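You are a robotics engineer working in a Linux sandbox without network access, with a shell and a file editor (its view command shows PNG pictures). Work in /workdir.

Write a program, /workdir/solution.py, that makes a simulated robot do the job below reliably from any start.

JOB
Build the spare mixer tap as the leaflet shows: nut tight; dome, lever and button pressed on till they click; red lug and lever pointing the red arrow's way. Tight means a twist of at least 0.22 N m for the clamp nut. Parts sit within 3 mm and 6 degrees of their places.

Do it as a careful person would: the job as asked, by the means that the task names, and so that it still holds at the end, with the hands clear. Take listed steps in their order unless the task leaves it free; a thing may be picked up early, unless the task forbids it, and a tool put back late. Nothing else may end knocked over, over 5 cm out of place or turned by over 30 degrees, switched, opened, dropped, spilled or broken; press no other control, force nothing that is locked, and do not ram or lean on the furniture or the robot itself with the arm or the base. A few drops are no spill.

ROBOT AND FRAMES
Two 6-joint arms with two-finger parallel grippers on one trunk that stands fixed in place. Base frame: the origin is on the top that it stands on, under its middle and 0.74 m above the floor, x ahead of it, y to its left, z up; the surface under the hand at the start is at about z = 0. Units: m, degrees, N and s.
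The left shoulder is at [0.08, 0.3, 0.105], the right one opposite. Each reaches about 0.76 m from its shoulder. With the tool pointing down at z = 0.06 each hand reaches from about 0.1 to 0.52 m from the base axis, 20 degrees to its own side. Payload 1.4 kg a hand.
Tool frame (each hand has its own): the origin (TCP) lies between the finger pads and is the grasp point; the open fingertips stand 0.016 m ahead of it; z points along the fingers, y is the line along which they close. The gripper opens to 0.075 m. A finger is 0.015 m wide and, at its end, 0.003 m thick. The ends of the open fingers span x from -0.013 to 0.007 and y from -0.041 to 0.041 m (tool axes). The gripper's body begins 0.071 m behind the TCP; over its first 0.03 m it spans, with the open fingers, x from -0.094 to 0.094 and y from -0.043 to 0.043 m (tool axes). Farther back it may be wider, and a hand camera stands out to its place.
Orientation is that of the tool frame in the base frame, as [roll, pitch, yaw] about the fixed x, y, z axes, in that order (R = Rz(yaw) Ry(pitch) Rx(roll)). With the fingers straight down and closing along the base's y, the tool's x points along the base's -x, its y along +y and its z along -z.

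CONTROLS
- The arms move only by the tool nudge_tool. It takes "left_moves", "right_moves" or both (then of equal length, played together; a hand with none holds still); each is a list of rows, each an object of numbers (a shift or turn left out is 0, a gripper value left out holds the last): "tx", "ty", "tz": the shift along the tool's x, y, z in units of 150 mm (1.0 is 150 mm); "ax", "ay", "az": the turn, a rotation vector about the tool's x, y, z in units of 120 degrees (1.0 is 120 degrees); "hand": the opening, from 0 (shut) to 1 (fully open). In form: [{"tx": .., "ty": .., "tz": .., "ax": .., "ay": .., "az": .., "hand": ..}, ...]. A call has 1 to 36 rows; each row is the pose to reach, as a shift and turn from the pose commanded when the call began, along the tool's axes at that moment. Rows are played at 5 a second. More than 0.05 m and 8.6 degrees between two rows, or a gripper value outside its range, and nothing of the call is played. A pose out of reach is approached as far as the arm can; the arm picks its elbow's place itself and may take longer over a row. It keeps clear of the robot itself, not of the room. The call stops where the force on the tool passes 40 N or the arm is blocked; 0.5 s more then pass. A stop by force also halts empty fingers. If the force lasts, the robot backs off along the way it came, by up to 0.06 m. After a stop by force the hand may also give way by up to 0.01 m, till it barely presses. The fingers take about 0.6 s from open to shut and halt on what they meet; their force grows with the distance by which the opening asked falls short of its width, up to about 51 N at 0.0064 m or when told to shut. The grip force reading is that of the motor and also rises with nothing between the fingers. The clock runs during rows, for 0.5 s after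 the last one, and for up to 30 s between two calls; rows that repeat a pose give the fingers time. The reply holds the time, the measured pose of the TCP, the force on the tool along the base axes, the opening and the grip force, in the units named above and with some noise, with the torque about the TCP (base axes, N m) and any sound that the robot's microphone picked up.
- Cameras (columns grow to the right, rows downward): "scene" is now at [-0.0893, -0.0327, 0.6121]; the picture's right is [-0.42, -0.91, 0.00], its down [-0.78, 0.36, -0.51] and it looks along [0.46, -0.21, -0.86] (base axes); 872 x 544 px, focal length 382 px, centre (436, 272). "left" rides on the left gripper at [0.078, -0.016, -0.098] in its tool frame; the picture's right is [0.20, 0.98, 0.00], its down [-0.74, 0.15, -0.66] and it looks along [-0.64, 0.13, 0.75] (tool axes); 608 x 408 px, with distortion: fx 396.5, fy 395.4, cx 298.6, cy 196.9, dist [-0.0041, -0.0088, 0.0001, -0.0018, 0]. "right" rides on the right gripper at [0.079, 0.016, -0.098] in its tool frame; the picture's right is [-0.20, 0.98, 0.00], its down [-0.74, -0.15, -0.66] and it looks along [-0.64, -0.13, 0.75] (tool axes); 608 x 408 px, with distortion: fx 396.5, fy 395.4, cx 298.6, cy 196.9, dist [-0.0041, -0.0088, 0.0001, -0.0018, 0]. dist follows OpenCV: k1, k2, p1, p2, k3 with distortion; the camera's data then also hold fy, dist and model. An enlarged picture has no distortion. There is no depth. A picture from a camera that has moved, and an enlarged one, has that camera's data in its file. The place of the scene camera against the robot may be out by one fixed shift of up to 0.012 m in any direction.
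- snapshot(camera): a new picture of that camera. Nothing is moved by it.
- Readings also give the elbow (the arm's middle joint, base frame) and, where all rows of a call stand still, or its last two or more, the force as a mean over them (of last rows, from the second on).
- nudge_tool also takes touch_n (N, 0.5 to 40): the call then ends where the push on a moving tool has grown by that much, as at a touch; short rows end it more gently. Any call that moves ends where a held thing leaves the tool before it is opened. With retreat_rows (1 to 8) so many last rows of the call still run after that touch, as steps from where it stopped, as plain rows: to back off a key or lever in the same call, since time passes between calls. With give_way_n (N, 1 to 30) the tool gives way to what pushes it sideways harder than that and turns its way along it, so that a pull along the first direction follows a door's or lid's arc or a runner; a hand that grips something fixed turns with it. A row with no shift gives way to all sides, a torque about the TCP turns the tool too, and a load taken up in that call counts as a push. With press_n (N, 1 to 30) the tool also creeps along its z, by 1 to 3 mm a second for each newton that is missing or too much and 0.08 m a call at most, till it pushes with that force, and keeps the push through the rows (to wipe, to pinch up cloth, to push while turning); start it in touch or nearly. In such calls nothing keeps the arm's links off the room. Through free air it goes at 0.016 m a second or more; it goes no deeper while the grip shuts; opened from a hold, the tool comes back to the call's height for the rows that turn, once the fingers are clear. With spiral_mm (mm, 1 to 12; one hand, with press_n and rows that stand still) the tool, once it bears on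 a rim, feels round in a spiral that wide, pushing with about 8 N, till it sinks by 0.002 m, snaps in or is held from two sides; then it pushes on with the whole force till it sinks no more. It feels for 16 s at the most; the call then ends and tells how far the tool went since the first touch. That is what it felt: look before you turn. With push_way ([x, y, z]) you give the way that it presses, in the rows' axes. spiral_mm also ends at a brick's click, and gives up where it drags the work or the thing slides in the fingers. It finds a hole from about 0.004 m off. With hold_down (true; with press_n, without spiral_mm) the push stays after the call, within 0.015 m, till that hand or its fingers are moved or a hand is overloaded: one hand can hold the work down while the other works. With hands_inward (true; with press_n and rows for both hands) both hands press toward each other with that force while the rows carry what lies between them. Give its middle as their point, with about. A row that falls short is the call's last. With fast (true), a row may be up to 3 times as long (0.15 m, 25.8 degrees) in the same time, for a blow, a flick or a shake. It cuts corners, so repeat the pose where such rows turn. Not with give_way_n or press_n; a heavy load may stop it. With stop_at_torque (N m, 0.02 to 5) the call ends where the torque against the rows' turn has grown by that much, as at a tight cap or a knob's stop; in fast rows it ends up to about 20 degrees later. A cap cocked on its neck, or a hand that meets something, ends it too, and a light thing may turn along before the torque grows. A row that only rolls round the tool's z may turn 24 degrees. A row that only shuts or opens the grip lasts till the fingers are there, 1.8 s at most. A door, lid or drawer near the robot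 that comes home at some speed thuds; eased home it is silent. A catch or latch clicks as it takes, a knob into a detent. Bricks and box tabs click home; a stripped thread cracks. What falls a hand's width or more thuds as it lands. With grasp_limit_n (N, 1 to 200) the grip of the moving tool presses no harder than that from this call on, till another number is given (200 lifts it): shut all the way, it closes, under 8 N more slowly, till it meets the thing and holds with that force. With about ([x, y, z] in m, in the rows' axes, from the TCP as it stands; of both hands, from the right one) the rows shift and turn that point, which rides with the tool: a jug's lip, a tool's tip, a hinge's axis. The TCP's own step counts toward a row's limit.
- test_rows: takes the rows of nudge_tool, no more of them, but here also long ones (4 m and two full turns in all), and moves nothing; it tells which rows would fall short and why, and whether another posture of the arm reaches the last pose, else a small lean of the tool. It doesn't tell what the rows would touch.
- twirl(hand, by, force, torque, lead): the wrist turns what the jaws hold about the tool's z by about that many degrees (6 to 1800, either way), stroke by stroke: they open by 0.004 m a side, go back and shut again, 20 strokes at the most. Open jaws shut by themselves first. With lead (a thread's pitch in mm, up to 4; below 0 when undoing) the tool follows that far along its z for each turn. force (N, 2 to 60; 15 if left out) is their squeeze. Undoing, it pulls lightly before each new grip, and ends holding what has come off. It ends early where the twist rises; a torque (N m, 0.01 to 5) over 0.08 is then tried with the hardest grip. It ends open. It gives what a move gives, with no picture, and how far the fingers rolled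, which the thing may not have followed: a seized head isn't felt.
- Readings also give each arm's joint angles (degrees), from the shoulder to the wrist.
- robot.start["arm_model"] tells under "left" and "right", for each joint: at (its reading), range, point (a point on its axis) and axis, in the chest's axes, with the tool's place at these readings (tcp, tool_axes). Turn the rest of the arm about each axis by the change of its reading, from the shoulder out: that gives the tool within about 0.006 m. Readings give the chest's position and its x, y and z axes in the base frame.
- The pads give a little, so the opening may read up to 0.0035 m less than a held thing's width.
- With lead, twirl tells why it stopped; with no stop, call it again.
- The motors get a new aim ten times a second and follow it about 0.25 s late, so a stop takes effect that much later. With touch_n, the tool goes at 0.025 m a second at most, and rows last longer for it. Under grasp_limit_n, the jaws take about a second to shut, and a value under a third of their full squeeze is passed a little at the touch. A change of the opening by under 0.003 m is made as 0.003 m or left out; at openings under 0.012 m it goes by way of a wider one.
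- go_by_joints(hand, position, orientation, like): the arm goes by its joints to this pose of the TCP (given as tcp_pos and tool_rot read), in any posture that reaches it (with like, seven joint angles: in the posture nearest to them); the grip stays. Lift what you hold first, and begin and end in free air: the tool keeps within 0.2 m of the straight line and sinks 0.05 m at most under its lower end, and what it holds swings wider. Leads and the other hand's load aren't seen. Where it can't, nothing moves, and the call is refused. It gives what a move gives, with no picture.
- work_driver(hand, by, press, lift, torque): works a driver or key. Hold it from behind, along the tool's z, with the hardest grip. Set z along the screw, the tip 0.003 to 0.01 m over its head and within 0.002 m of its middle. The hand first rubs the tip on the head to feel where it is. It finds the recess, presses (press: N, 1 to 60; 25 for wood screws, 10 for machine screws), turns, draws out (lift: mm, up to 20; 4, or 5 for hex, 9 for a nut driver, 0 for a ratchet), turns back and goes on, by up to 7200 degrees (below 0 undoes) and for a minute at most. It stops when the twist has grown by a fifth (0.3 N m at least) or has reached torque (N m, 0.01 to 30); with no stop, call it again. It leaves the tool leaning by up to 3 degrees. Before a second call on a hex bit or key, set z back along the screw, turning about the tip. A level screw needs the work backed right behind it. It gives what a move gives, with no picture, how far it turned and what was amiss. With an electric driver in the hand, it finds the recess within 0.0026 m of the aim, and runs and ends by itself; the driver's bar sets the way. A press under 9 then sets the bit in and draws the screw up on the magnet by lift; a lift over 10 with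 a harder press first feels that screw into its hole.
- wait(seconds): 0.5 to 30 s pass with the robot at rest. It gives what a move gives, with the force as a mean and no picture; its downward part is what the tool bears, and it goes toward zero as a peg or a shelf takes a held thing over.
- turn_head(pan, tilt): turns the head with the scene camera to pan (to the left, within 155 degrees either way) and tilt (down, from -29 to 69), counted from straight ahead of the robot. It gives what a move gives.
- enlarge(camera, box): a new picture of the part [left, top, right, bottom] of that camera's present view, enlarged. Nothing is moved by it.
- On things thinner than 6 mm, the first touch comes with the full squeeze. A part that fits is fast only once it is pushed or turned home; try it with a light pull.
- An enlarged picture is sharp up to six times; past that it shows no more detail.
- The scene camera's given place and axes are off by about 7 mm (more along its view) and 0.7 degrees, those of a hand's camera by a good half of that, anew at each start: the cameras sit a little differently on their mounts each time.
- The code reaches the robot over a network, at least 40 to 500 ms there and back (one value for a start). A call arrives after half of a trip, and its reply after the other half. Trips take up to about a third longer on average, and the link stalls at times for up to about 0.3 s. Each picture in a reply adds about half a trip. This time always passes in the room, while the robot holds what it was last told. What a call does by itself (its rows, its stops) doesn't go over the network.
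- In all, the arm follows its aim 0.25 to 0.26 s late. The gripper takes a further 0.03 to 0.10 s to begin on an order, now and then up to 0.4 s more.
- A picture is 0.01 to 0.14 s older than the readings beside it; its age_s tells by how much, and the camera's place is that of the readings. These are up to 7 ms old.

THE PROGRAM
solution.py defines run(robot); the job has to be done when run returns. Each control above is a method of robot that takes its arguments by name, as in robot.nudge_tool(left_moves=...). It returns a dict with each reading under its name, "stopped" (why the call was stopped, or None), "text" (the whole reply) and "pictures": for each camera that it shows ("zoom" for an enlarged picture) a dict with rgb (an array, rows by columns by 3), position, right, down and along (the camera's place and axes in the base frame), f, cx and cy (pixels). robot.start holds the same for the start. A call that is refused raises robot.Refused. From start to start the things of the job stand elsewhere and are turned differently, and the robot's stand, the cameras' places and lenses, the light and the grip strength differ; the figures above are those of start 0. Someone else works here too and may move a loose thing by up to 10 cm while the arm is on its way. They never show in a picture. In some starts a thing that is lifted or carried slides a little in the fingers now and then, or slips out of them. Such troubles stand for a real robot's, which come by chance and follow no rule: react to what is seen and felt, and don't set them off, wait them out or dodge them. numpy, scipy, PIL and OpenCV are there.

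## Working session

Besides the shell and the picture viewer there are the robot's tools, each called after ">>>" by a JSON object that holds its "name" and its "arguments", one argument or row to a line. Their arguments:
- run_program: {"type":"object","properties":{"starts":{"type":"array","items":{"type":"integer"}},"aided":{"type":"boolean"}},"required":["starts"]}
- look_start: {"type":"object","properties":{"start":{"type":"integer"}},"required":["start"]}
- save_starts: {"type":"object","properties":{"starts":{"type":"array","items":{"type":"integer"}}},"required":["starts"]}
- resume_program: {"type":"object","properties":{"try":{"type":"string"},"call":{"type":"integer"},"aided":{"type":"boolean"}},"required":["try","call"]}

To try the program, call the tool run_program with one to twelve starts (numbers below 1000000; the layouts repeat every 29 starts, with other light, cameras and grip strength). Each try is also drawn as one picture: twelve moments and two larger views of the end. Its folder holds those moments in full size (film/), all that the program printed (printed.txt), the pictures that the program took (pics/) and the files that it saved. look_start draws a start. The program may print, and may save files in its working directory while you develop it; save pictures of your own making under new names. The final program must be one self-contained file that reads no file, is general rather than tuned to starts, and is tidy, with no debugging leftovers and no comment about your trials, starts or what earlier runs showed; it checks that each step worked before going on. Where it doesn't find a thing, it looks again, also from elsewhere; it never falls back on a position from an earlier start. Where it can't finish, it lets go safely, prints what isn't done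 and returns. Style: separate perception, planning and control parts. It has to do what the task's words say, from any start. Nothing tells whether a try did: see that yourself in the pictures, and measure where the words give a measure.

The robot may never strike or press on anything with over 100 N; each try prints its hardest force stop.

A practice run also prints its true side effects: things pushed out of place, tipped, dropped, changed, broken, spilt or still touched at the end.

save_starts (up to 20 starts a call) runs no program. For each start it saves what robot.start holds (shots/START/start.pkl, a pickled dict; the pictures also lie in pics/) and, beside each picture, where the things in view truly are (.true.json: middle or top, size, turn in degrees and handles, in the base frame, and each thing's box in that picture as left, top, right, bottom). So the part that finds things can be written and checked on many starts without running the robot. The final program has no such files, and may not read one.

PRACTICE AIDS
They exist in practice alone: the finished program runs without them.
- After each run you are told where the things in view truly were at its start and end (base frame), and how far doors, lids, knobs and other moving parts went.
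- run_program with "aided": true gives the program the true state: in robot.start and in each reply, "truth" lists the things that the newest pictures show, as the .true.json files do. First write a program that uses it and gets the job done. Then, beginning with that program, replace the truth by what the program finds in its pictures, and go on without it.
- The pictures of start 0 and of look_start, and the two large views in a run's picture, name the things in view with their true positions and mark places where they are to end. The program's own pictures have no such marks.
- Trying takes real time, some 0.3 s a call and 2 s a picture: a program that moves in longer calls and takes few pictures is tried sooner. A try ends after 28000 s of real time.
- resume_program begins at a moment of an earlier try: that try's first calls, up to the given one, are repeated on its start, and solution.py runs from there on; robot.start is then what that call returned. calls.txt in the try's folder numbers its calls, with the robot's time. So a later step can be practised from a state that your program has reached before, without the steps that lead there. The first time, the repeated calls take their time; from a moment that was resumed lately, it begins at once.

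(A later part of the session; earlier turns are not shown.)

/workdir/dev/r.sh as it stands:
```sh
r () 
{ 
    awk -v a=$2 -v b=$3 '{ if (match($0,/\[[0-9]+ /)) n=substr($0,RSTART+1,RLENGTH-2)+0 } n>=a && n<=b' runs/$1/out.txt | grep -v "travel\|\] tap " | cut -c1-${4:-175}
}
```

>>> {"name": "run_program", "arguments": {
  "starts": [103,112,113,114,115,116,117,118,119,120,121,122],
  "aided": false
}}

```text
start 103: the program ran to its end; ended at 853 s after 472 calls; force stops 0; side effects: none; picture: runs/038_start103/film.png
truly, at the start (base frame, m): mixer tap body middle [0.254, 0.195, 0.064], turned -144.0 degrees; deck gasket middle [0.537, 0.3, 0.016], turned -36.0 degrees; deck plate middle [0.59, 0.375, 0.02], turned -36.0 degrees; bearing ring middle [0.134, -0.102, 0.004], turned 83.0 degrees; swivel spout middle [0.461, 0.133, 0.023], turned 133.0 degrees; bearing ring middle [0.305, 0.019, 0.004], turned -64.0 degrees; tap cartridge middle [0.351, -0.21, 0.026], turned 0.0 degrees; clamp nut middle [0.058, 0.093, 0.009], turned 106.0 degrees; dome cover middle [0.235, -0.058, 0.013], turned -163.0 degrees; steel lever middle [-0.021, -0.114, 0.017], turned -136.0 degrees; lever button middle [0.342, -0.298, 0.005], turned -167.0 degrees; spout stand middle [0.253, -0.175, 0.029], turned -135.0 degrees; plate rest middle [0.563, 0.337, 0.007], turned -126.0 degrees; leaflet middle [0.618, -0.024, 0.133], turned -135.0 degrees
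truly, at the end (base frame, m): mixer tap body middle [0.254, 0.195, 0.064], turned -144.0 degrees; deck gasket middle [0.254, 0.195, 0.043], turned 37.0 degrees; deck plate middle [0.254, 0.196, 0.051], turned 36.0 degrees; bearing ring middle [0.254, 0.195, 0.11], turned 138.0 degrees; swivel spout middle [0.205, 0.266, 0.125], turned -145.0 degrees; bearing ring middle [0.254, 0.195, 0.06], turned 31.0 degrees; tap cartridge middle [0.253, 0.197, 0.131], turned -144.0 degrees; dome cover middle [0.254, 0.195, 0.127], turned -127.0 degrees; steel lever middle [0.239, 0.215, 0.159], turned -143.0 degrees; lever button middle [0.254, 0.195, 0.169], turned -72.0 degrees
done 10 472 The tap is built.

start 112: the program ran to its end; ended at 821 s after 478 calls; force stops 0; side effects: none; picture: runs/038_start112/film.png
truly, at the start (base frame, m): mixer tap body middle [0.308, -0.183, 0.064], turned -86.0 degrees; deck gasket middle [0.276, 0.07, 0.016], turned 25.0 degrees; deck plate middle [0.236, 0.154, 0.02], turned 25.0 degrees; bearing ring middle [0.138, -0.217, 0.004], turned -11.0 degrees; swivel spout middle [0.503, -0.518, 0.077], turned -7.0 degrees; bearing ring middle [0.255, -0.399, 0.004], turned -138.0 degrees; tap cartridge middle [0.26, -0.656, 0.026], turned -61.0 degrees; clamp nut middle [0.445, -0.138, 0.009], turned -69.0 degrees; dome cover middle [0.156, -0.418, 0.013], turned 69.0 degrees; steel lever middle [0.364, -0.484, 0.017], turned -148.0 degrees; lever button middle [0.201, -0.624, 0.005], turned -66.0 degrees; plate rest middle [0.256, 0.112, 0.007], turned -65.0 degrees
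truly, at the end (base frame, m): mixer tap body middle [0.308, -0.183, 0.064], turned -86.0 degrees; deck gasket middle [0.307, -0.184, 0.043], turned 94.0 degrees; deck plate middle [0.307, -0.184, 0.051], turned 94.0 degrees; bearing ring middle [0.308, -0.183, 0.06], turned -84.0 degrees; swivel spout middle [0.222, -0.191, 0.125], turned -85.0 degrees; bearing ring middle [0.307, -0.184, 0.11], turned -85.0 degrees; clamp nut middle [0.308, -0.183, 0.126], turned -110.0 degrees; dome cover middle [0.308, -0.183, 0.127], turned 72.0 degrees; steel lever middle [0.282, -0.185, 0.159], turned -86.0 degrees; lever button middle [0.307, -0.183, 0.169], turned 27.0 degrees
done 10 77 feel gask True | 150 spout and the tap do not show together. | 161 spout and the tap do not show together. | 478 The tap is built.

start 113: the program ran to its end; ended at 923 s after 529 calls; force stops 0; side effects: none; picture: runs/038_start113/film.png
truly, at the start (base frame, m): mixer tap body middle [0.268, 0.072, 0.064], turned -87.0 degrees; deck gasket middle [0.281, 0.328, 0.016], turned 28.0 degrees; deck plate middle [0.237, 0.409, 0.02], turned 28.0 degrees; bearing ring middle [0.106, -0.003, 0.004], turned 156.0 degrees; swivel spout middle [0.439, -0.302, 0.031], turned -168.0 degrees; bearing ring middle [0.194, -0.211, 0.004], turned 159.0 degrees; tap cartridge middle [0.392, 0.09, 0.026], turned 132.0 degrees; clamp nut middle [0.08, -0.093, 0.009], turned 143.0 degrees; dome cover middle [0.246, -0.368, 0.013], turned 125.0 degrees; lever button middle [0.272, -0.274, 0.005], turned -125.0 degrees; spout stand middle [0.42, -0.252, 0.029], turned -110.0 degrees; plate rest middle [0.259, 0.369, 0.007], turned -62.0 degrees; leaflet middle [0.539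, 0.134, 0.133], turned -87.0 degrees
truly, at the end (base frame, m): mixer tap body middle [0.268, 0.072, 0.064], turned -87.0 degrees; deck gasket middle [0.268, 0.073, 0.043], turned -87.0 degrees; deck plate middle [0.268, 0.073, 0.051], turned -87.0 degrees; bearing ring middle [0.268, 0.072, 0.06], turned 127.0 degrees; swivel spout middle [0.182, 0.067, 0.125], turned -87.0 degrees; bearing ring middle [0.268, 0.073, 0.11], turned -165.0 degrees; dome cover middle [0.268, 0.072, 0.127], turned -113.0 degrees; steel lever middle [0.243, 0.072, 0.159], turned -87.0 degrees; lever button middle [0.268, 0.073, 0.169], turned -21.0 degrees
done 10 136 feel deck True | 182 left arm was stopped: out of reach. | 185 While clearing up, the right arm was stopped: out of reach. | 187 While clearing up, the right arm was stopped: out of reach. | 189 While clearing up, the right arm was stopped: out of reach. | 191 While clearing up, the right arm was stopped: out of reach. | 230 feel spou True | 436 feel dome True | 529 The tap is built.

start 114: the program ran to its end; ended at 872 s after 457 calls; force stops 0; side effects: none; picture: runs/038_start114/film.png
truly, at the start (base frame, m): mixer tap body middle [0.33, 0.197, 0.064], turned -95.0 degrees; deck gasket middle [0.246, 0.436, 0.016], turned -15.0 degrees; deck plate middle [0.27, 0.525, 0.02], turned -15.0 degrees; bearing ring middle [0.15, 0.177, 0.004], turned -87.0 degrees; swivel spout middle [0.47, -0.255, 0.023], turned 87.0 degrees; bearing ring middle [0.091, 0.062, 0.004], turned 140.0 degrees; tap cartridge middle [0.467, 0.174, 0.026], turned -43.0 degrees; clamp nut middle [0.367, -0.071, 0.009], turned -83.0 degrees; dome cover middle [0.395, -0.16, 0.013], turned -65.0 degrees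; steel lever middle [0.166, -0.227, 0.017], turned -163.0 degrees; lever button middle [0.321, -0.134, 0.005], turned 52.0 degrees; leaflet middle [0.602, 0.265, 0.133], turned -90.0 degrees; spout stand middle [0.488, -0.12, 0.029], turned -90.0 degrees; plate rest middle [0.258, 0.481, 0.007], turned -105.0 degrees
truly, at the end (base frame, m): mixer tap body middle [0.33, 0.197, 0.064], turned -95.0 degrees; deck gasket middle [0.33, 0.197, 0.043], turned -95.0 degrees; deck plate middle [0.33, 0.197, 0.051], turned -95.0 degrees; bearing ring middle [0.33, 0.197, 0.06], turned -140.0 degrees; swivel spout middle [0.244, 0.204, 0.125], turned -95.0 degrees; bearing ring middle [0.33, 0.197, 0.11], turned 177.0 degrees; tap cartridge middle [0.328, 0.197, 0.131], turned -95.0 degrees; dome cover middle [0.33, 0.197, 0.127], turned -89.0 degrees; steel lever middle [0.305, 0.198, 0.159], turned -93.0 degrees; lever button middle [0.33, 0.196, 0.169], turned 67.0 degrees
done 10 457 The tap is built.

start 115: the program ran to its end; ended at 829 s after 492 calls; force stops 0; side effects: none; picture: runs/038_start115/film.png
truly, at the start (base frame, m): mixer tap body middle [0.308, 0.118, 0.064], turned -88.0 degrees; deck gasket middle [0.264, 0.379, 0.016], turned -19.0 degrees; deck plate middle [0.294, 0.466, 0.02], turned -19.0 degrees; bearing ring middle [0.449, 0.122, 0.004], turned -176.0 degrees; swivel spout middle [0.511, -0.219, 0.077], turned -21.0 degrees; bearing ring middle [0.222, -0.285, 0.004], turned 108.0 degrees; tap cartridge middle [0.091, 0.009, 0.026], turned -30.0 degrees; clamp nut middle [0.392, -0.14, 0.009], turned 124.0 degrees; dome cover middle [0.318, -0.276, 0.013], turned 69.0 degrees; steel lever middle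 [0.279, -0.365, 0.017], turned 81.0 degrees; lever button middle [0.466, -0.062, 0.005], turned -25.0 degrees; spout stand middle [0.513, -0.213, 0.029], turned -111.0 degrees; plate rest middle [0.279, 0.423, 0.007], turned -109.0 degrees; leaflet middle [0.595, 0.16, 0.133], turned -88.0 degrees
truly, at the end (base frame, m): mixer tap body middle [0.308, 0.118, 0.064], turned -88.0 degrees; deck gasket middle [0.308, 0.119, 0.043], turned -88.0 degrees; deck plate middle [0.308, 0.119, 0.051], turned -88.0 degrees; bearing ring middle [0.309, 0.118, 0.06], turned 148.0 degrees; swivel spout middle [0.222, 0.115, 0.125], turned -87.0 degrees; bearing ring middle [0.308, 0.118, 0.11], turned -115.0 degrees; dome cover middle [0.308, 0.118, 0.127], turned 150.0 degrees; steel lever middle [0.283, 0.118, 0.159], turned -88.0 degrees; lever button middle [0.308, 0.118, 0.169], turned -14.0 degrees
done 10 492 The tap is built.

start 116: the program ran to its end; ended at 948 s after 546 calls; force stops 0; side effects: none; picture: runs/038_start116/film.png
truly, at the start (base frame, m): mixer tap body middle [0.318, -0.182, 0.064], turned -88.0 degrees; deck gasket middle [0.238, 0.066, 0.016], turned -3.0 degrees; deck plate middle [0.242, 0.158, 0.02], turned -3.0 degrees; swivel spout middle [0.42, -0.645, 0.023], turned 26.0 degrees; bearing ring middle [0.244, -0.691, 0.004], turned -87.0 degrees; tap cartridge middle [0.639, -0.425, 0.026], turned -30.0 degrees; clamp nut middle [0.324, -0.392, 0.009], turned 35.0 degrees; dome cover middle [0.253, -0.532, 0.013], turned -77.0 degrees; steel lever middle [0.117, -0.549, 0.017], turned -99.0 degrees; lever button middle [0.159, -0.207, 0.005], turned -44.0 degrees; spout stand middle [0.453, -0.495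, 0.029], turned -90.0 degrees; leaflet middle [0.539, -0.115, 0.133], turned -94.0 degrees; plate rest middle [0.24, 0.112, 0.007], turned -93.0 degrees
truly, at the end (base frame, m): mixer tap body middle [0.318, -0.182, 0.064], turned -88.0 degrees; deck gasket middle [0.317, -0.183, 0.043], turned 92.0 degrees; deck plate middle [0.318, -0.182, 0.051], turned 92.0 degrees; bearing ring middle [0.318, -0.182, 0.11], turned -17.0 degrees; swivel spout middle [0.232, -0.185, 0.125], turned -88.0 degrees; bearing ring middle [0.318, -0.182, 0.06], turned 81.0 degrees; dome cover middle [0.318, -0.182, 0.127], turned -4.0 degrees; steel lever middle [0.294, -0.183, 0.159], turned -88.0 degrees; lever button middle [0.318, -0.182, 0.169], turned -162.0 degrees
done 10 232 right arm was stopped: out of reach. | 235 While clearing up, the right arm was stopped: stopped in row 1 (right hand): the arm was blocked (arm near the robot's body); the commanded pose is now the measured one. | 483 button cannot be fitted as it is held. | 546 The tap is built.

start 117: the program ran to its end; ended at 798 s after 460 calls; force stops 0; side effects: none; picture: runs/038_start117/film.png
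truly, at the start (base frame, m): mixer tap body middle [0.329, 0.231, 0.064], turned -81.0 degrees; deck gasket middle [0.29, 0.468, 0.016], turned 6.0 degrees; deck plate middle [0.28, 0.559, 0.02], turned 6.0 degrees; bearing ring middle [0.317, 0.003, 0.004], turned -156.0 degrees; swivel spout middle [0.5, -0.089, 0.028], turned 112.0 degrees; bearing ring middle [0.327, -0.247, 0.004], turned -91.0 degrees; tap cartridge middle [0.029, -0.107, 0.026], turned 132.0 degrees; clamp nut middle [0.129, 0.066, 0.009], turned 5.0 degrees; dome cover middle [0.107, -0.158, 0.013], turned -9.0 degrees; steel lever middle [0.17, -0.065, 0.017], turned 112.0 degrees; lever button middle [0.46, 0.36, 0.005], turned 106.0 degrees; leaflet middle [0.604, 0.27, 0.133], turned -90.0 degrees; spout stand middle [0.502, -0.11, 0.029], turned -61.0 degrees; plate rest middle [0.285, 0.514, 0.007], turned -84.0 degrees
truly, at the end (base frame, m): mixer tap body middle [0.329, 0.231, 0.064], turned -81.0 degrees; deck gasket middle [0.329, 0.232, 0.043], turned -81.0 degrees; deck plate middle [0.328, 0.232, 0.051], turned -81.0 degrees; bearing ring middle [0.33, 0.231, 0.06], turned -146.0 degrees; swivel spout middle [0.244, 0.219, 0.125], turned -81.0 degrees; bearing ring middle [0.329, 0.232, 0.11], turned -90.0 degrees; dome cover middle [0.329, 0.231, 0.127], turned 92.0 degrees; steel lever middle [0.304, 0.228, 0.159], turned -81.0 degrees; lever button middle [0.329, 0.232, 0.169], turned 114.0 degrees
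done 10 111 feel deck True | 173 feel spou True | 460 The tap is built.

start 118: the program ran to its end; ended at 990 s after 499 calls; force stops 0; side effects: none; picture: runs/038_start118/film.png
truly, at the start (base frame, m): mixer tap body middle [0.381, 0.193, 0.064], turned -96.0 degrees; deck gasket middle [0.246, 0.457, 0.016], turned -19.0 degrees; deck plate middle [0.276, 0.544, 0.02], turned -19.0 degrees; bearing ring middle [0.549, -0.001, 0.004], turned 164.0 degrees; swivel spout middle [0.427, -0.197, 0.031], turned -174.0 degrees; bearing ring middle [0.205, 0.206, 0.004], turned 134.0 degrees; tap cartridge middle [0.257, 0.104, 0.026], turned 175.0 degrees; clamp nut middle [0.284, -0.104, 0.009], turned 61.0 degrees; dome cover middle [0.348, -0.223, 0.013], turned 0.0 degrees; steel lever middle [0.105, -0.136, 0.017], turned 102.0 degrees; lever button middle [0.333, -0.05, 0.005], turned -101.0 degrees; leaflet middle [0.605, 0.282, 0.133], turned -90.0 degrees; spout stand middle [0.448, -0.11, 0.029], turned -88.0 degrees; plate rest middle [0.261, 0.5, 0.007], turned -109.0 degrees
truly, at the end (base frame, m): mixer tap body middle [0.381, 0.193, 0.064], turned -96.0 degrees; deck gasket middle [0.381, 0.194, 0.043], turned -95.0 degrees; deck plate middle [0.381, 0.194, 0.051], turned -96.0 degrees; bearing ring middle [0.381, 0.193, 0.11], turned 135.0 degrees; swivel spout middle [0.295, 0.201, 0.125], turned -95.0 degrees; bearing ring middle [0.382, 0.193, 0.06], turned 33.0 degrees; tap cartridge middle [0.38, 0.193, 0.131], turned -96.0 degrees; dome cover middle [0.381, 0.193, 0.127], turned 84.0 degrees; steel lever middle [0.356, 0.196, 0.159], turned -96.0 degrees; lever button middle [0.381, 0.193, 0.169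], turned -67.0 degrees
done 10 111 feel deck False | 114 feel deck True | 404 left arm was stopped: out of reach. | 499 The tap is built.

start 119: the program ran to its end; ended at 783 s after 469 calls; force stops 0; side effects: none; picture: runs/038_start119/film.png
truly, at the start (base frame, m): mixer tap body middle [0.315, 0.135, 0.064], turned -83.0 degrees; deck gasket middle [0.323, 0.392, 0.016], turned -6.0 degrees; deck plate middle [0.332, 0.483, 0.02], turned -6.0 degrees; bearing ring middle [0.269, -0.191, 0.004], turned -169.0 degrees; swivel spout middle [0.496, -0.245, 0.031], turned -166.0 degrees; bearing ring middle [0.571, -0.08, 0.004], turned 162.0 degrees; tap cartridge middle [0.211, -0.096, 0.026], turned 134.0 degrees; clamp nut middle [0.256, -0.274, 0.009], turned -160.0 degrees; dome cover middle [0.351, -0.135, 0.013], turned 85.0 degrees; steel lever middle [0.155, -0.211, 0.017], turned 75.0 degrees; lever button middle [0.157, -0.123, 0.005], turned -145.0 degrees; spout stand middle [0.453, -0.195, 0.029], turned -90.0 degrees; plate rest middle [0.328, 0.438, 0.007], turned -96.0 degrees; leaflet middle [0.575, 0.193, 0.133], turned -90.0 degrees
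truly, at the end (base frame, m): mixer tap body middle [0.219, 0.134, 0.064], turned -83.0 degrees; deck gasket middle [0.218, 0.134, 0.043], turned -83.0 degrees; deck plate middle [0.219, 0.134, 0.051], turned -83.0 degrees; bearing ring middle [0.219, 0.133, 0.06], turned -103.0 degrees; swivel spout middle [0.133, 0.125, 0.125], turned -84.0 degrees; bearing ring middle [0.219, 0.134, 0.11], turned 156.0 degrees; tap cartridge middle [0.217, 0.134, 0.131], turned -83.0 degrees; dome cover middle [0.219, 0.134, 0.127], turned 91.0 degrees; steel lever middle [0.194, 0.131, 0.159], turned -84.0 degrees; lever button middle [0.219, 0.134, 0.169], turned -118.0 degrees; plate rest middle [0.328, 0.438, 0.007], turned -96.0 degrees
done 10 34 left camera did not find the board. | 469 The tap is built.

start 120: the program ran to its end; ended at 718 s after 465 calls; force stops 0; side effects: none; picture: runs/038_start120/film.png
truly, at the start (base frame, m): mixer tap body middle [0.31, 0.16, 0.064], turned -90.0 degrees; deck gasket middle [0.334, 0.416, 0.016], turned 4.0 degrees; deck plate middle [0.328, 0.508, 0.02], turned 4.0 degrees; bearing ring middle [0.559, -0.167, 0.004], turned -162.0 degrees; swivel spout middle [0.432, -0.342, 0.021], turned 14.0 degrees; bearing ring middle [0.127, 0.059, 0.004], turned -69.0 degrees; tap cartridge middle [0.163, 0.155, 0.026], turned -81.0 degrees; clamp nut middle [0.6, -0.045, 0.009], turned -143.0 degrees; dome cover middle [0.454, 0.035, 0.013], turned 0.0 degrees; steel lever middle [0.168, -0.124, 0.017], turned 177.0 degrees; lever button middle [0.354, -0.101, 0.005], turned 177.0 degrees; spout stand middle [0.433, -0.199, 0.029], turned -98.0 degrees; plate rest middle [0.331, 0.462, 0.007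], turned -86.0 degrees; leaflet middle [0.604, 0.22, 0.133], turned -90.0 degrees
truly, at the end (base frame, m): mixer tap body middle [0.31, 0.16, 0.064], turned -90.0 degrees; deck gasket middle [0.31, 0.161, 0.043], turned -90.0 degrees; deck plate middle [0.31, 0.16, 0.051], turned -90.0 degrees; bearing ring middle [0.31, 0.16, 0.11], turned -144.0 degrees; swivel spout middle [0.224, 0.158, 0.125], turned -89.0 degrees; bearing ring middle [0.31, 0.16, 0.06], turned -88.0 degrees; clamp nut middle [0.31, 0.16, 0.126], turned -95.0 degrees; dome cover middle [0.31, 0.16, 0.127], turned 0.0 degrees; steel lever middle [0.285, 0.16, 0.159], turned -90.0 degrees; lever button middle [0.31, 0.16, 0.169], turned -163.0 degrees
done 10 267 clamp nut is not where it was. | 465 The tap is built.

start 121: the program ran to its end; ended at 920 s after 505 calls; force stops 0; side effects: none; picture: runs/038_start121/film.png
truly, at the start (base frame, m): mixer tap body middle [0.31, 0.21, 0.064], turned -90.0 degrees; deck gasket middle [0.249, 0.478, 0.016], turned 14.0 degrees; deck plate middle [0.227, 0.568, 0.02], turned 14.0 degrees; bearing ring middle [0.449, 0.236, 0.004], turned 157.0 degrees; swivel spout middle [0.493, -0.134, 0.077], turned 21.0 degrees; bearing ring middle [0.309, -0.166, 0.004], turned 127.0 degrees; tap cartridge middle [0.258, -0.086, 0.026], turned -118.0 degrees; clamp nut middle [0.236, -0.276, 0.009], turned 175.0 degrees; dome cover middle [0.447, 0.078, 0.013], turned 142.0 degrees; steel lever middle [0.09, -0.085, 0.017], turned 143.0 degrees; lever button middle [0.146, 0.134, 0.005], turned 100.0 degrees; leaflet middle [0.604, 0.27, 0.133], turned -90.0 degrees; spout stand middle [0.491, -0.128, 0.029], turned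 -69.0 degrees; plate rest middle [0.238, 0.523, 0.007], turned -76.0 degrees
truly, at the end (base frame, m): mixer tap body middle [0.31, 0.21, 0.064], turned -90.0 degrees; deck gasket middle [0.311, 0.21, 0.043], turned -90.0 degrees; deck plate middle [0.311, 0.21, 0.051], turned -90.0 degrees; bearing ring middle [0.31, 0.21, 0.06], turned 137.0 degrees; swivel spout middle [0.224, 0.21, 0.125], turned -90.0 degrees; bearing ring middle [0.31, 0.21, 0.11], turned -149.0 degrees; dome cover middle [0.31, 0.21, 0.127], turned -178.0 degrees; steel lever middle [0.285, 0.21, 0.159], turned -90.0 degrees; lever button middle [0.31, 0.21, 0.169], turned 91.0 degrees
done 10 123 feel deck True | 186 feel spou True | 191 feel spou True | 194 feel spou True | 197 feel spou True | 505 The tap is built.

start 122: the program ran to its end; ended at 974 s after 587 calls; force stops 0; side effects: none; picture: runs/038_start122/film.png
truly, at the start (base frame, m): mixer tap body middle [0.321, -0.16, 0.064], turned 88.0 degrees; deck gasket middle [0.34, 0.098, 0.016], turned 4.0 degrees; deck plate middle [0.335, 0.189, 0.02], turned 4.0 degrees; bearing ring middle [0.165, -0.342, 0.004], turned 61.0 degrees; swivel spout middle [0.484, -0.604, 0.029], turned 66.0 degrees; bearing ring middle [0.575, -0.434, 0.004], turned -80.0 degrees; tap cartridge middle [0.168, -0.141, 0.026], turned 106.0 degrees; clamp nut middle [0.46, -0.31, 0.009], turned 59.0 degrees; dome cover middle [0.094, -0.512, 0.013], turned -161.0 degrees; steel lever middle [0.25, -0.561, 0.017], turned -150.0 degrees; lever button middle [0.268, -0.432, 0.005], turned 179.0 degrees; plate rest middle [0.337, 0.143, 0.007], turned -86.0 degrees; spout stand middle [0.453, -0.495, 0.029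], turned -90.0 degrees
truly, at the end (base frame, m): mixer tap body middle [0.321, -0.16, 0.064], turned 88.0 degrees; deck gasket middle [0.32, -0.159, 0.043], turned -92.0 degrees; deck plate middle [0.32, -0.159, 0.051], turned -92.0 degrees; bearing ring middle [0.321, -0.16, 0.11], turned -83.0 degrees; swivel spout middle [0.407, -0.163, 0.125], turned 88.0 degrees; bearing ring middle [0.321, -0.16, 0.06], turned 21.0 degrees; tap cartridge middle [0.322, -0.16, 0.131], turned 88.0 degrees; clamp nut middle [0.321, -0.16, 0.126], turned 71.0 degrees; dome cover middle [0.321, -0.16, 0.127], turned -5.0 degrees; steel lever middle [0.346, -0.161, 0.159], turned 88.0 degrees; lever button middle [0.321, -0.16, 0.169], turned -123.0 degrees
done 10 141 feel bear False | 143 feel bear True | 187 feel spou True | 191 feel spou True | 341 dome is not where it was. | 367 dome cannot be taken where it lies. | 388 dome cannot be taken where it lies. | 410 dome cannot be taken where it lies. | 587 The tap is built.
```

```bash
cd /workdir; . dev/r.sh; r 038_start113 172 205 250 | grep -v "fingers miss"; echo; r 038_start116 222 240 250; echo; r 038_start118 396 406 250
```

```text
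[172 278s] front spout 0.95 93 [ 473.74 -401.53   11.01] 102 25 [ 1.5  -0.76  1.    0.94 -0.18  0.03]
   [173 280s] settled miss [-0.7  -0.2  -0.72 -0.04 -0.06 -0.  ] F [ 0.3 -0.6  0.5] M [-0.04  0.    0.  ] op 41.9 0.1
   [174 281s] settled miss [ 0.02  0.05  0.05 -0.11 -0.18  0.08] F [ 0.2 -0.3  0.3] M [-0.01  0.02 -0.01] op 41.9 0.1
[178 290s]   tapfit 0.85 344 [-0.38 -0.05  0.33 -0.02  0.05  0.04]
[178 290s] held 0.81 247 [-1.03  2.79 -3.12  0.8   1.75 -0.14]
[178 290s]   tapfit 0.85 352 [-0.4  -0.04  0.36 -0.03  0.04  0.03]
   [181 295s] settled miss [-0.03 -0.57  0.53  0.15 -0.01  0.01] F [ 1.4  0.6 -3. ] M [ 0.03 -0.01  0.  ] op 25.9 49.9
[181 295s] witness [-91.3  -23.54   6.18  83.55  26.38 -56.56]
  [182 299.6] None left hand out of reach, approached as far as the arm can: row 10 (row 10: the arm would meet the other arm; short by 0.015 m and 3.0 degrees)
Trying again, as the left arm was stopped: out of reach.
  [185 302.8] None right hand out of reach, approached as far as the arm can: row 1 (row 1: the arm would meet the other arm; short by 0.006 m and 1.0 degrees)
While clearing up, the right arm was stopped: out of reach.
  [187 304.7] None right hand out of reach, approached as far as the arm can: row 1 (row 1: the arm would meet the other arm; short by 0.007 m and 1.0 degrees)
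While clearing up, the right arm was stopped: out of reach.
  [189 306.5] None right hand out of reach, approached as far as the arm can: row 1 (row 1: the arm would meet the other arm; short by 0.008 m and 2.0 degrees)
While clearing up, the right arm was stopped: out of reach.
  [191 308.4] None right hand out of reach, approached as far as the arm can: row 1 (row 1: the arm would meet the other arm; short by 0.007 m and 1.0 degrees)
While clearing up, the right arm was stopped: out of reach.
[193 308s] front board 0.94 390 [279.75  73.41  -0.17] -177 0 [ 0.1   0.05 -0.17  0.03 -0.05  0.02]
== survey [194 308s] lack [] 573 32
[197 315s]   tapfit 0.85 361 [-0.59 -0.19  0.63 -0.02 -0.01 -0.02]
[197 315s] held 0.85 256 [-1.07  1.63  0.33 -0.15 -0.34 -0.19]
[197 315s]   tapfit 0.85 361 [-0.57 -0.19  0.59 -0.01 -0.01 -0.03]
   [200 319s] settled miss [ 1.04  0.37  0.81  0.12 -0.29 -0.16] F [ 0.7  1.  -2.2] M [ 0.04 -0.02  0.  ] op 25.9 50.0
[200 319s] witness [-102.25  -45.15   28.37   73.76   32.44  -57.03]
[204 328s]   tapfit 0.84 343 [-0.26  0.01  0.12 -0.01  0.05  0.03]
[204 328s] held 0.81 246 [-0.52  0.66 -1.23 -0.09  0.03 -0.05]
[204 328s]   tapfit 0.86 212 [-0.42  0.88 -1.5   0.28  0.19  0.05]
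[204 328s] TRI spout [0.81 0.67] 340 [ 0.11 -0.4   0.34  0.16  0.25  0.25] depth 6.34

   [223 377s] settled miss [ 1.32 -0.58 -1.31  0.03 -0.29 -0.2 ] F [ 2.1  0.7 -1.7] M [-0.06 -0.06  0.16] op 26.2 14.9
   [225 379s] fingers miss [-0.19 -0.78  0.09  0.13  0.02 -0.45] F [ 0.4 -0.4  0. ] M [ 0.01 -0.01  0.01] op 42.2 0.1
[228 386s] ontap spout 0.87 217 [  0.02  -0.34  65.5    0.12   2.01 -31.01]
== [229 386s] bearing ring [ 134.52 -379.75   -0.11] right 2.5  None
[231 392s] front bearing ring 0.87 360 [ 132.26 -380.02    4.53] -0 0 [-2.26 -0.27  4.64 -0.14  0.09  0.  ]
  [232 393.6] None right hand out of reach, approached as far as the arm can: row 3 (row 3: the arm would meet the robot's body; short by 0.006 m and 0.0 degrees)
Trying again, as the right arm was stopped: out of reach.
   [234 396s] fingers miss [-0.88 -0.1  -0.63  0.26  0.65 -0.12] F [ 0.2  0.6 -0.8] M [ 0.    0.   -0.02] op 74.9 0.2
  [235 396.3] stopped in row 1 (right hand): the arm was blocked (arm near the robot's body); the commanded pose is now the measured one stops so far: 1 | stopped in row 1 (right hand): the arm was blocked (arm near the robot's body); the commanded p
While clearing up, the right arm was stopped: stopped in row 1 (right hand): the arm was blocked (arm near the robot's body); the commanded pose is now the measured one.
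  [236 397.2] None stops so far: 1
  [237 398.1] None stops so far: 1
   [237 398s] fingers miss [-0.  0. -0. -0. -0.  0.] F [0.1 0.8 0.2] M [-0.01  0.03 -0.02] op 74.9 0.0
  [238 400.0] None stops so far: 1
  [239 404.7] None stops so far: 1

   [396 792s] fingers miss [ 0.52  0.32  0.46  0.28 -0.02  0.26] F [-0.9 -0.1  0.1] M [ 0.   -0.02 -0.02] op 65.9 0.0
[399 797s] ontap dome 0.65 200 [  0.18   0.16 115.52  -0.54   0.02 -90.14]
== [400 797s] lever [  85.11 -146.36    0.08] left 1.7  None
[403 806s] front lever 0.94 340 [  82.22 -152.6     2.06] 11 0 [-2.88 -6.23  1.98 -0.3   0.3  -0.72]
  [404 808.5] None left hand out of reach, approached as far as the arm can: row 4 (row 4: the arm would meet the robot's body; short by 0.008 m and 0.0 degrees)
Trying again, as the left arm was stopped: out of reach.
   [406 811s] fingers miss [ 1.06 -1.11  0.12  0.    0.01 -0.  ] F [-0.2  0.7 -0.7] M [-0.02  0.   -0.01] op 67.8 0.0
```

```bash
cd /workdir; . dev/r.sh; r 038_start122 336 440 150 | grep -v "fingers miss\|settled\|front"; echo; r 038_start112 146 175 150 | grep -v "fingers miss\|settled\|front"
```

```text
[338 589s] ontap clamp nut 0.69 211 [ -0.27   0.27 118.06  -0.28  -0.44   0.  ]
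== [339 589s] dome [ 102.44 -512.02    0.03] right 0.1  None
Trying again, as the dome is not where it was.
   forget dome [ 102.44 -512.02    0.03]
[346 600s] ontap dome 0.32 101 [  0.01  -0.29 114.45  -0.33   0.11   2.04]
[348 600s] IDENT dome 0.16 56 [ 69.99 251.5   24.93] t94
[349 600s] IDENT dome 0.36 118 [  54.27 -220.61   25.22] t95
[350 600s] IDENT dome 0.56 192 [-15.62 -20.94  24.02] t92
[351 600s] IDENT dome 0.68 232 [ 112.9  -326.25   30.64] t105
[352 600s] IDENT dome 0.07 24 [  79.44 -475.5    23.81] t92
[354 600s] IDENT dome 0.50 164 [ 53.64 217.66  27.42] t100
[355 600s] IDENT dome 0.27 86 [ 70.2  219.01  25.72] t96
[356 600s] IDENT dome 0.68 233 [ 113.67 -327.44   30.68] t105
[359 620s] board 0.68 251 [ 5.51 -1.84  2.55  0.1  -0.04  0.1 ]
[362 623s] board 0.70 285 [-6.02  1.02 -1.21  0.13 -0.06 -0.06]
[363 623s] IDENT dome 0.79 214 [  94.52 -216.75   30.47] t107
== survey [365 627s] lack [] 246 26
== spout yaw 0.0
[366 627s] ontap spout 0.81 175 [-0.04 -0.09 63.9   0.08  1.21  6.1 ]
== [367 627s] dome [  94.52 -216.75   30.47] left inf  None
Trying again, as the dome cannot be taken where it lies.
   forget dome [  94.52 -216.75   30.47]
[370 627s] ontap dome 0.34 106 [  0.1   -0.13 114.5   -0.41  -0.02  -2.36]
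[372 627s] IDENT dome 0.39 127 [  54.12 -219.95   25.93] t96
[373 627s] IDENT dome 0.24 81 [ 70.11 199.63  23.58] t91
[374 627s] IDENT dome 0.56 192 [-16.39 -21.04  23.89] t92
[375 627s] IDENT dome 0.16 55 [ 70.37 227.    24.33] t93
[376 627s] IDENT dome 0.61 205 [  94.8  -218.47   30.09] t106
[378 627s] IDENT dome 0.51 165 [ 53.6  217.77  27.29] t100
[379 627s] IDENT dome 0.23 77 [ 70.43 219.72  24.59] t94
[384 654s] IDENT dome 0.76 209 [  94.32 -217.16   30.27] t107
== survey [386 657s] lack [] 247 27
== spout yaw 0.0
[387 657s] ontap spout 0.82 179 [-0.18 -0.07 64.15  0.04  1.24  6.06]
== [388 657s] dome [  94.32 -217.16   30.27] left inf  None
Trying again, as the dome cannot be taken where it lies.
   forget dome [  94.32 -217.16   30.27]
[391 657s] ontap dome 0.32 100 [  0.    -0.31 114.38  -0.41   0.15  -2.02]
[393 657s] IDENT dome 0.38 123 [  54.22 -220.35   25.42] t95
[394 657s] IDENT dome 0.19 65 [ 70.34 200.14  24.1 ] t93
[395 657s] IDENT dome 0.55 189 [-16.22 -21.07  23.62] t92
[396 657s] IDENT dome 0.16 55 [ 70.52 227.22  24.13] t93
[397 657s] IDENT dome 0.61 208 [  94.83 -218.8    29.89] t106
[399 657s] IDENT dome 0.52 167 [ 53.57 217.68  27.37] t100
[400 657s] IDENT dome 0.69 237 [ 113.35 -326.95   30.8 ] t105
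[405 682s] IDENT dome 0.52 170 [ 53.59 219.34  27.77] t101
[406 682s] IDENT dome 0.76 210 [  94.65 -216.75   29.97] t107
== survey [408 687s] lack [] 246 26
== spout yaw 0.0
[409 687s] ontap spout 0.82 179 [-0.17 -0.05 64.15  0.05  1.27  6.07]
== [410 687s] dome [  94.65 -216.75   29.97] left inf  None
Trying again, as the dome cannot be taken where it lies.
   forget dome [  94.65 -216.75   29.97]
[413 687s] ontap dome 0.34 109 [  0.05  -0.19 114.52  -0.42  -0.03   3.32]
[415 687s] IDENT dome 0.34 115 [  54.37 -220.9    24.44] t94
[416 687s] IDENT dome 0.61 207 [ 94.31 217.58  30.53] t106
[417 687s] IDENT dome 0.40 124 [-7.14 37.54 24.6 ] t94
[418 687s] IDENT dome 0.19 66 [ 53.81 250.16  23.3 ] t90
[419 687s] IDENT dome 0.62 211 [  94.86 -218.79   29.84] t106
[421 687s] IDENT dome 0.50 160 [ 53.57 217.7   27.33] t100
[422 687s] IDENT dome 0.60 207 [ 94.65 217.74  29.68] t106
[427 714s] IDENT dome 0.75 208 [  94.08 -216.79   31.08] t107
[428 714s] IDENT dome 0.55 181 [ 53.58 218.47  28.41] t104
[429 714s] IDENT dome 0.75 170 [  69.74 -190.9    22.57] t68
[430 714s] IDENT dome 0.37 71 [ 132.02 -352.08   24.12] t92
== survey [432 723s] lack ['dome'] 246 26
[435 729s] IDENT dome 0.18 62 [  14.13 -409.85   24.52] t93
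[436 729s] IDENT dome 0.12 41 [ 121.74 -487.08   24.54] t93
[437 729s] IDENT dome 0.10 28 [ 171.72 -579.87   24.06] t93
[438 729s] IDENT dome 0.12 44 [ 134.61 -465.83   24.01] t93

[149 238s]   tapfit 0.83 185 [-0.02  0.1  -0.01 -0.02 -0.01 -0.07]
[149 238s] held 0.38 123 [ 0.27  1.68  8.91  5.03 -0.58 -1.76]
[149 238s]   tapfit 0.91 180 [-0.02  0.11 -0.03 -0.03 -0.01 -0.08]
[150 238s]   tapfit 0.86 219 [-0.09  0.14  0.06 -0.06 -0.01 -0.07]
[150 238s] held 0.37 113 [ 2.   -1.44  1.04  6.13 -4.99 -3.26]
[150 238s]   tapfit 0.90 214 [-0.19  0.17  0.21 -0.08 -0.01 -0.07]
Trying again, as the spout and the tap do not show together.
== survey [157 248s] lack [] 274 30
[160 256s]   tapfit 0.83 190 [-0.05  0.08 -0.01 -0.03 -0.02 -0.07]
[160 256s] held 0.37 110 [ 1.17  0.11 -0.04  5.9  -6.56 -4.18]
[160 256s]   tapfit 0.88 185 [-0.03  0.06 -0.06 -0.02 -0.03 -0.06]
[161 256s]   tapfit 0.84 222 [-0.07  0.12 -0.01 -0.05 -0.02 -0.06]
[161 256s] held 0.37 112 [ 1.38 -0.36  0.13  5.77 -6.52 -4.  ]
[161 256s]   tapfit 0.89 216 [-0.13  0.14  0.1  -0.06 -0.02 -0.06]
Trying again, as the spout and the tap do not show together.
[165 265s] held 0.79 55 [ 1.13 -1.17  0.43  0.36 -6.52 -0.07]
   [166 268s] lower to 12.3 lag 0.1 miss [-0.52 -0.66  0.32 -0.02  0.28 -0.15] F [-0.1 -0.8 -4.2] M [ 0.   -0.01 -0.02] op 25.3 53.2
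   [167 269s] bear [3.] at 12.3 lag -4.7 miss [-1.12  4.88 -2.    1.25  0.35  0.35] F [ 1.1 -1.5 -2. ] M [-0.12 -0.05  0.07] op 25.3 53.4
```

```bash
cd /workdir; ls; wc -l src/*.py; ls runs | tail -5
```

```text
build.py
dev
pics
runs
shots
solution.py
src
src_c13
start0
   185 src/a_geometry.py
   186 src/b_shapes.py
   196 src/c_vision.py
   187 src/d_kinematics.py
   330 src/e_finding.py
   155 src/e_locating.py
   777 src/f_planning.py
   248 src/g_control.py
   410 src/h_skills.py
   252 src/i_survey.py
   200 src/j_job.py
  3126 total
038_start118
038_start119
038_start120
038_start121
038_start122
```

```bash
cd /workdir; cat src/j_job.py
```

```text
# ======================================================================================
# THE JOB: the leaflet's steps in their order, each checked and tried again where it failed
# ======================================================================================

ATTEMPTS = 12


class Job:
    def __init__(self, robot):
        self.worker = Worker(robot)
        self.room, self.hands, self.surveyor = self.worker.room, self.worker.hands, Surveyor(self.worker)
        self.steps, self.done = leaflet_steps(), 0
        self.spout_step = next(step for step in self.steps if step.shape is SPOUT)

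    def persist(self, action, *arguments):
        """Tries an action till it works, clearing up after each mishap."""
        for _ in range(3):
            try:
                return action(*arguments)
            except Trouble as trouble:
                self.recover(trouble)
        return action(*arguments)

    def holder(self):
        return next((hand for hand in self.hands.values() if hand.load is not None), None)

    def free_hands(self, keep=False):
        """Parks the hands, and sets down what they hold unless it is to be kept."""
        for _ in range(4):
            try:
                for hand in self.hands.values():
                    if np.abs(hand.goal - PARKED[hand.side]).max() > 3 * DEG:
                        self.worker.withdraw(hand)
                if self.holder() and not keep:
                    self.worker.park(but=self.holder())
                    self.put_down(self.holder())
                return self.worker.park()
            except Trouble as trouble:
                print(f"While clearing up, {trouble}.")

    def recover(self, trouble, step=None, keep=False):
        """Frees the hands after a mishap and looks round again, at need also with the hands' cameras."""
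        print(f"Trying again, as {trouble}.")
        self.free_hands(keep)
        try:
            self.surveyor.survey(step)
            if step and not self.room.all(step.shape):
                self.surveyor.search_by_hand([step.shape])
        except Trouble as more:
            print(f"While looking round, {more}.")
            self.free_hands(keep)

    def put_down(self, hand):
        step = next(step for step in self.steps if step.shape is hand.load.shape)
        self.worker.set_down(hand, plan_put_down(self.room, self.worker.space(hand), hand.load, step,
                                                 inv(hand.held), hand.opening()))

    def calibrate(self, hand):
        self.worker.calibrate(hand)
        self.worker.park()
        if not self.surveyor.check_board():
            raise Missing("the board was moved")

    def prepare(self):
        self.worker.unfold()
        self.persist(self.surveyor.survey)
        for hand in self.hands.values():
            self.persist(self.calibrate, hand)
        self.persist(self.surveyor.search_by_hand, [step.shape for step in self.steps])

    def fetch(self, step, fines):
        """Gets a part of this step into a hand, and by way of the mat if need be, so that it can go home."""
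        for _ in range(5):
            under_spout = apply(self.room.board.T, (0.13, 0, 0))
            plans = [(plan_carry(self.room, thing, step, fines), thing) for thing in self.room.all(step.shape)]
            if not plans:
                raise Missing(f"the {step.shape.name} was not found")
            carry, thing = min(plans, key=lambda plan: plan[0].cost - 99 * self.room.on_tap(plan[1].T)
                               - 5 * (norm(plan[1].T[:3, 3] - under_spout) < 0.13))
            if not np.isfinite(carry.cost):
                thing.lost = True
                raise Trouble(f"the {step.shape.name} cannot be taken where it lies")
            hand = self.hands[carry.side]
            self.worker.park(but=hand)
            try:
                if not self.worker.take(hand, thing, carry, step.squeeze):
                    continue
            except Trouble as trouble:
                fines.append((carry.side, carry.grip, 1.0 if isinstance(trouble, Missing) else 4.0))
                raise
            if carry.spot is None:
                fines.append((carry.side, carry.grip, 0.7))
                return self.worker.hand_over(hand, step, fines) if carry.handed else hand
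            self.worker.set_down(hand, carry.spot)
            self.worker.park()
            self.surveyor.survey(step)
        raise Trouble(f"no grasp brings the {step.shape.name} home")

    def seated(self, thing, step):
        """Whether the part shows on the tap at its height, level and turned the right way."""
        self.worker.park()
        if not self.surveyor.inspect(thing, step):
            return False
        T = inv(self.room.board.T) @ thing.T
        turned = np.abs(wrap(step.yaws - yaw_of(T))).min() if step.keyed else 0.0
        slack = 0.0045 if step.crown or step.shape is NUT else 0.0025
        return T[2, 3] < step.home + slack and tilt_of(T) < 5 * DEG and turned < 5 * DEG

    def mount(self, step):
        """Brings one part home on the tap; returns it."""
        fines, searches = [], 0
        for attempt in range(ATTEMPTS):
            try:
                for thing in self.surveyor.lying():
                    if attempt and thing.shape is step.shape and self.room.on_tap(thing.T) and self.seated(thing, step):
                        return thing
                if not self.holder():
                    self.make_way()
                    self.surveyor.remember(step)
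                hand = self.holder() or self.fetch(step, fines)
                thing, clicks = hand.load, self.worker.rig.clicks
                home = self.worker.slide_on(hand, step, self.worker.hover(hand, step, step.snug or attempt > 1))
                if step.crown:
                    self.worker.press(hand, home[:3, 3], clicks)
                self.worker.let_go(hand)
                if self.seated(thing, step):
                    return thing
                raise Trouble(f"the {step.shape.name} does not sit right")
            except Trouble as trouble:
                self.recover(trouble, step, keep=attempt % 2 == 0 and not isinstance(trouble, Awkward))
                searches = 0 if self.room.all(step.shape) else searches + 1
                if searches == 3:
                    raise Missing(f"the {step.shape.name} was not found")
        raise Trouble(f"the {step.shape.name} could not be fitted")

    def make_way(self):
        """Swivels the spout aside where it hinders the next step."""
        later = self.steps[self.done:]
        for spout in self.room.all(SPOUT, fitted=True):
            now = yaw_of(inv(self.room.board.T) @ spout.T)
            if later[0] is self.steps[self.steps.index(self.spout_step) + 1] or hindrance(self.room, spout, now, later[:1]) > 5:
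                self.point_spout(best_spout_yaw(self.room, spout, later))

    def point_spout(self, yaw):
        """Swivels the spout till it shows pointing along that yaw from the arrow."""
        spout, aim, arrived = self.room.all(SPOUT, fitted=True)[0], yaw, False
        for attempt in range(7):
            self.worker.park()
            if not self.surveyor.inspect(spout, self.spout_step):
                raise Missing("the spout does not show on the tap")
            self.room.seat(spout, self.spout_step.home)
            miss = wrap(yaw_of(inv(self.room.board.T) @ spout.T) - yaw)
            if abs(miss) < (12 if yaw or self.done < len(self.steps) else 1.2 + 0.5 * attempt) * DEG:
                return
            aim -= arrived * np.clip(miss, -4 * DEG, 4 * DEG)
            arrived = self.worker.swivel(spout, self.spout_step, aim)
        raise Trouble("the spout does not point the right way")

    def screw_down(self, nut, step, height):
        """Tightens the nut that was put on at that height."""
        self.worker.tighten(nut, step)
        self.worker.park()
        if self.surveyor.inspect(nut, step) and nut.T[2, 3] > max(height, step.home) - 0.002:
            raise Trouble("the nut has not gone down")
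        self.room.seat(nut, step.home - THREAD_RUN)

    def click_home(self, thing, step):
        if not self.worker.press_on_top(thing, step):
            raise Trouble(f"the {step.shape.name} did not click")

    def build(self):
        for step in self.steps[self.done:]:
            clicks = self.worker.rig.clicks
            thing = self.mount(step)
            height = thing.T[2, 3]
            self.room.seat(thing, step.home)
            if step.shape is NUT:
                self.persist(self.screw_down, thing, step, height)
            if step.crown and self.worker.rig.clicks == clicks:
                self.persist(self.click_home, thing, step)
            self.done += 1
        self.persist(self.point_spout, 0.0)

    def give_up(self, trouble):
        """Lets go safely and tells what is left to do."""
        self.free_hands()
        left = [step.shape.name for step in self.steps[self.done:]] or ["the spout's direction"]
        print(f"Stopped, as {trouble}. Not done: {', '.join(left)}.")


def run(robot):
    job = Job(robot)
    try:
        job.prepare()
        job.build()
        print("The tap is built.")
    except Trouble as trouble:
        job.give_up(trouble)
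```

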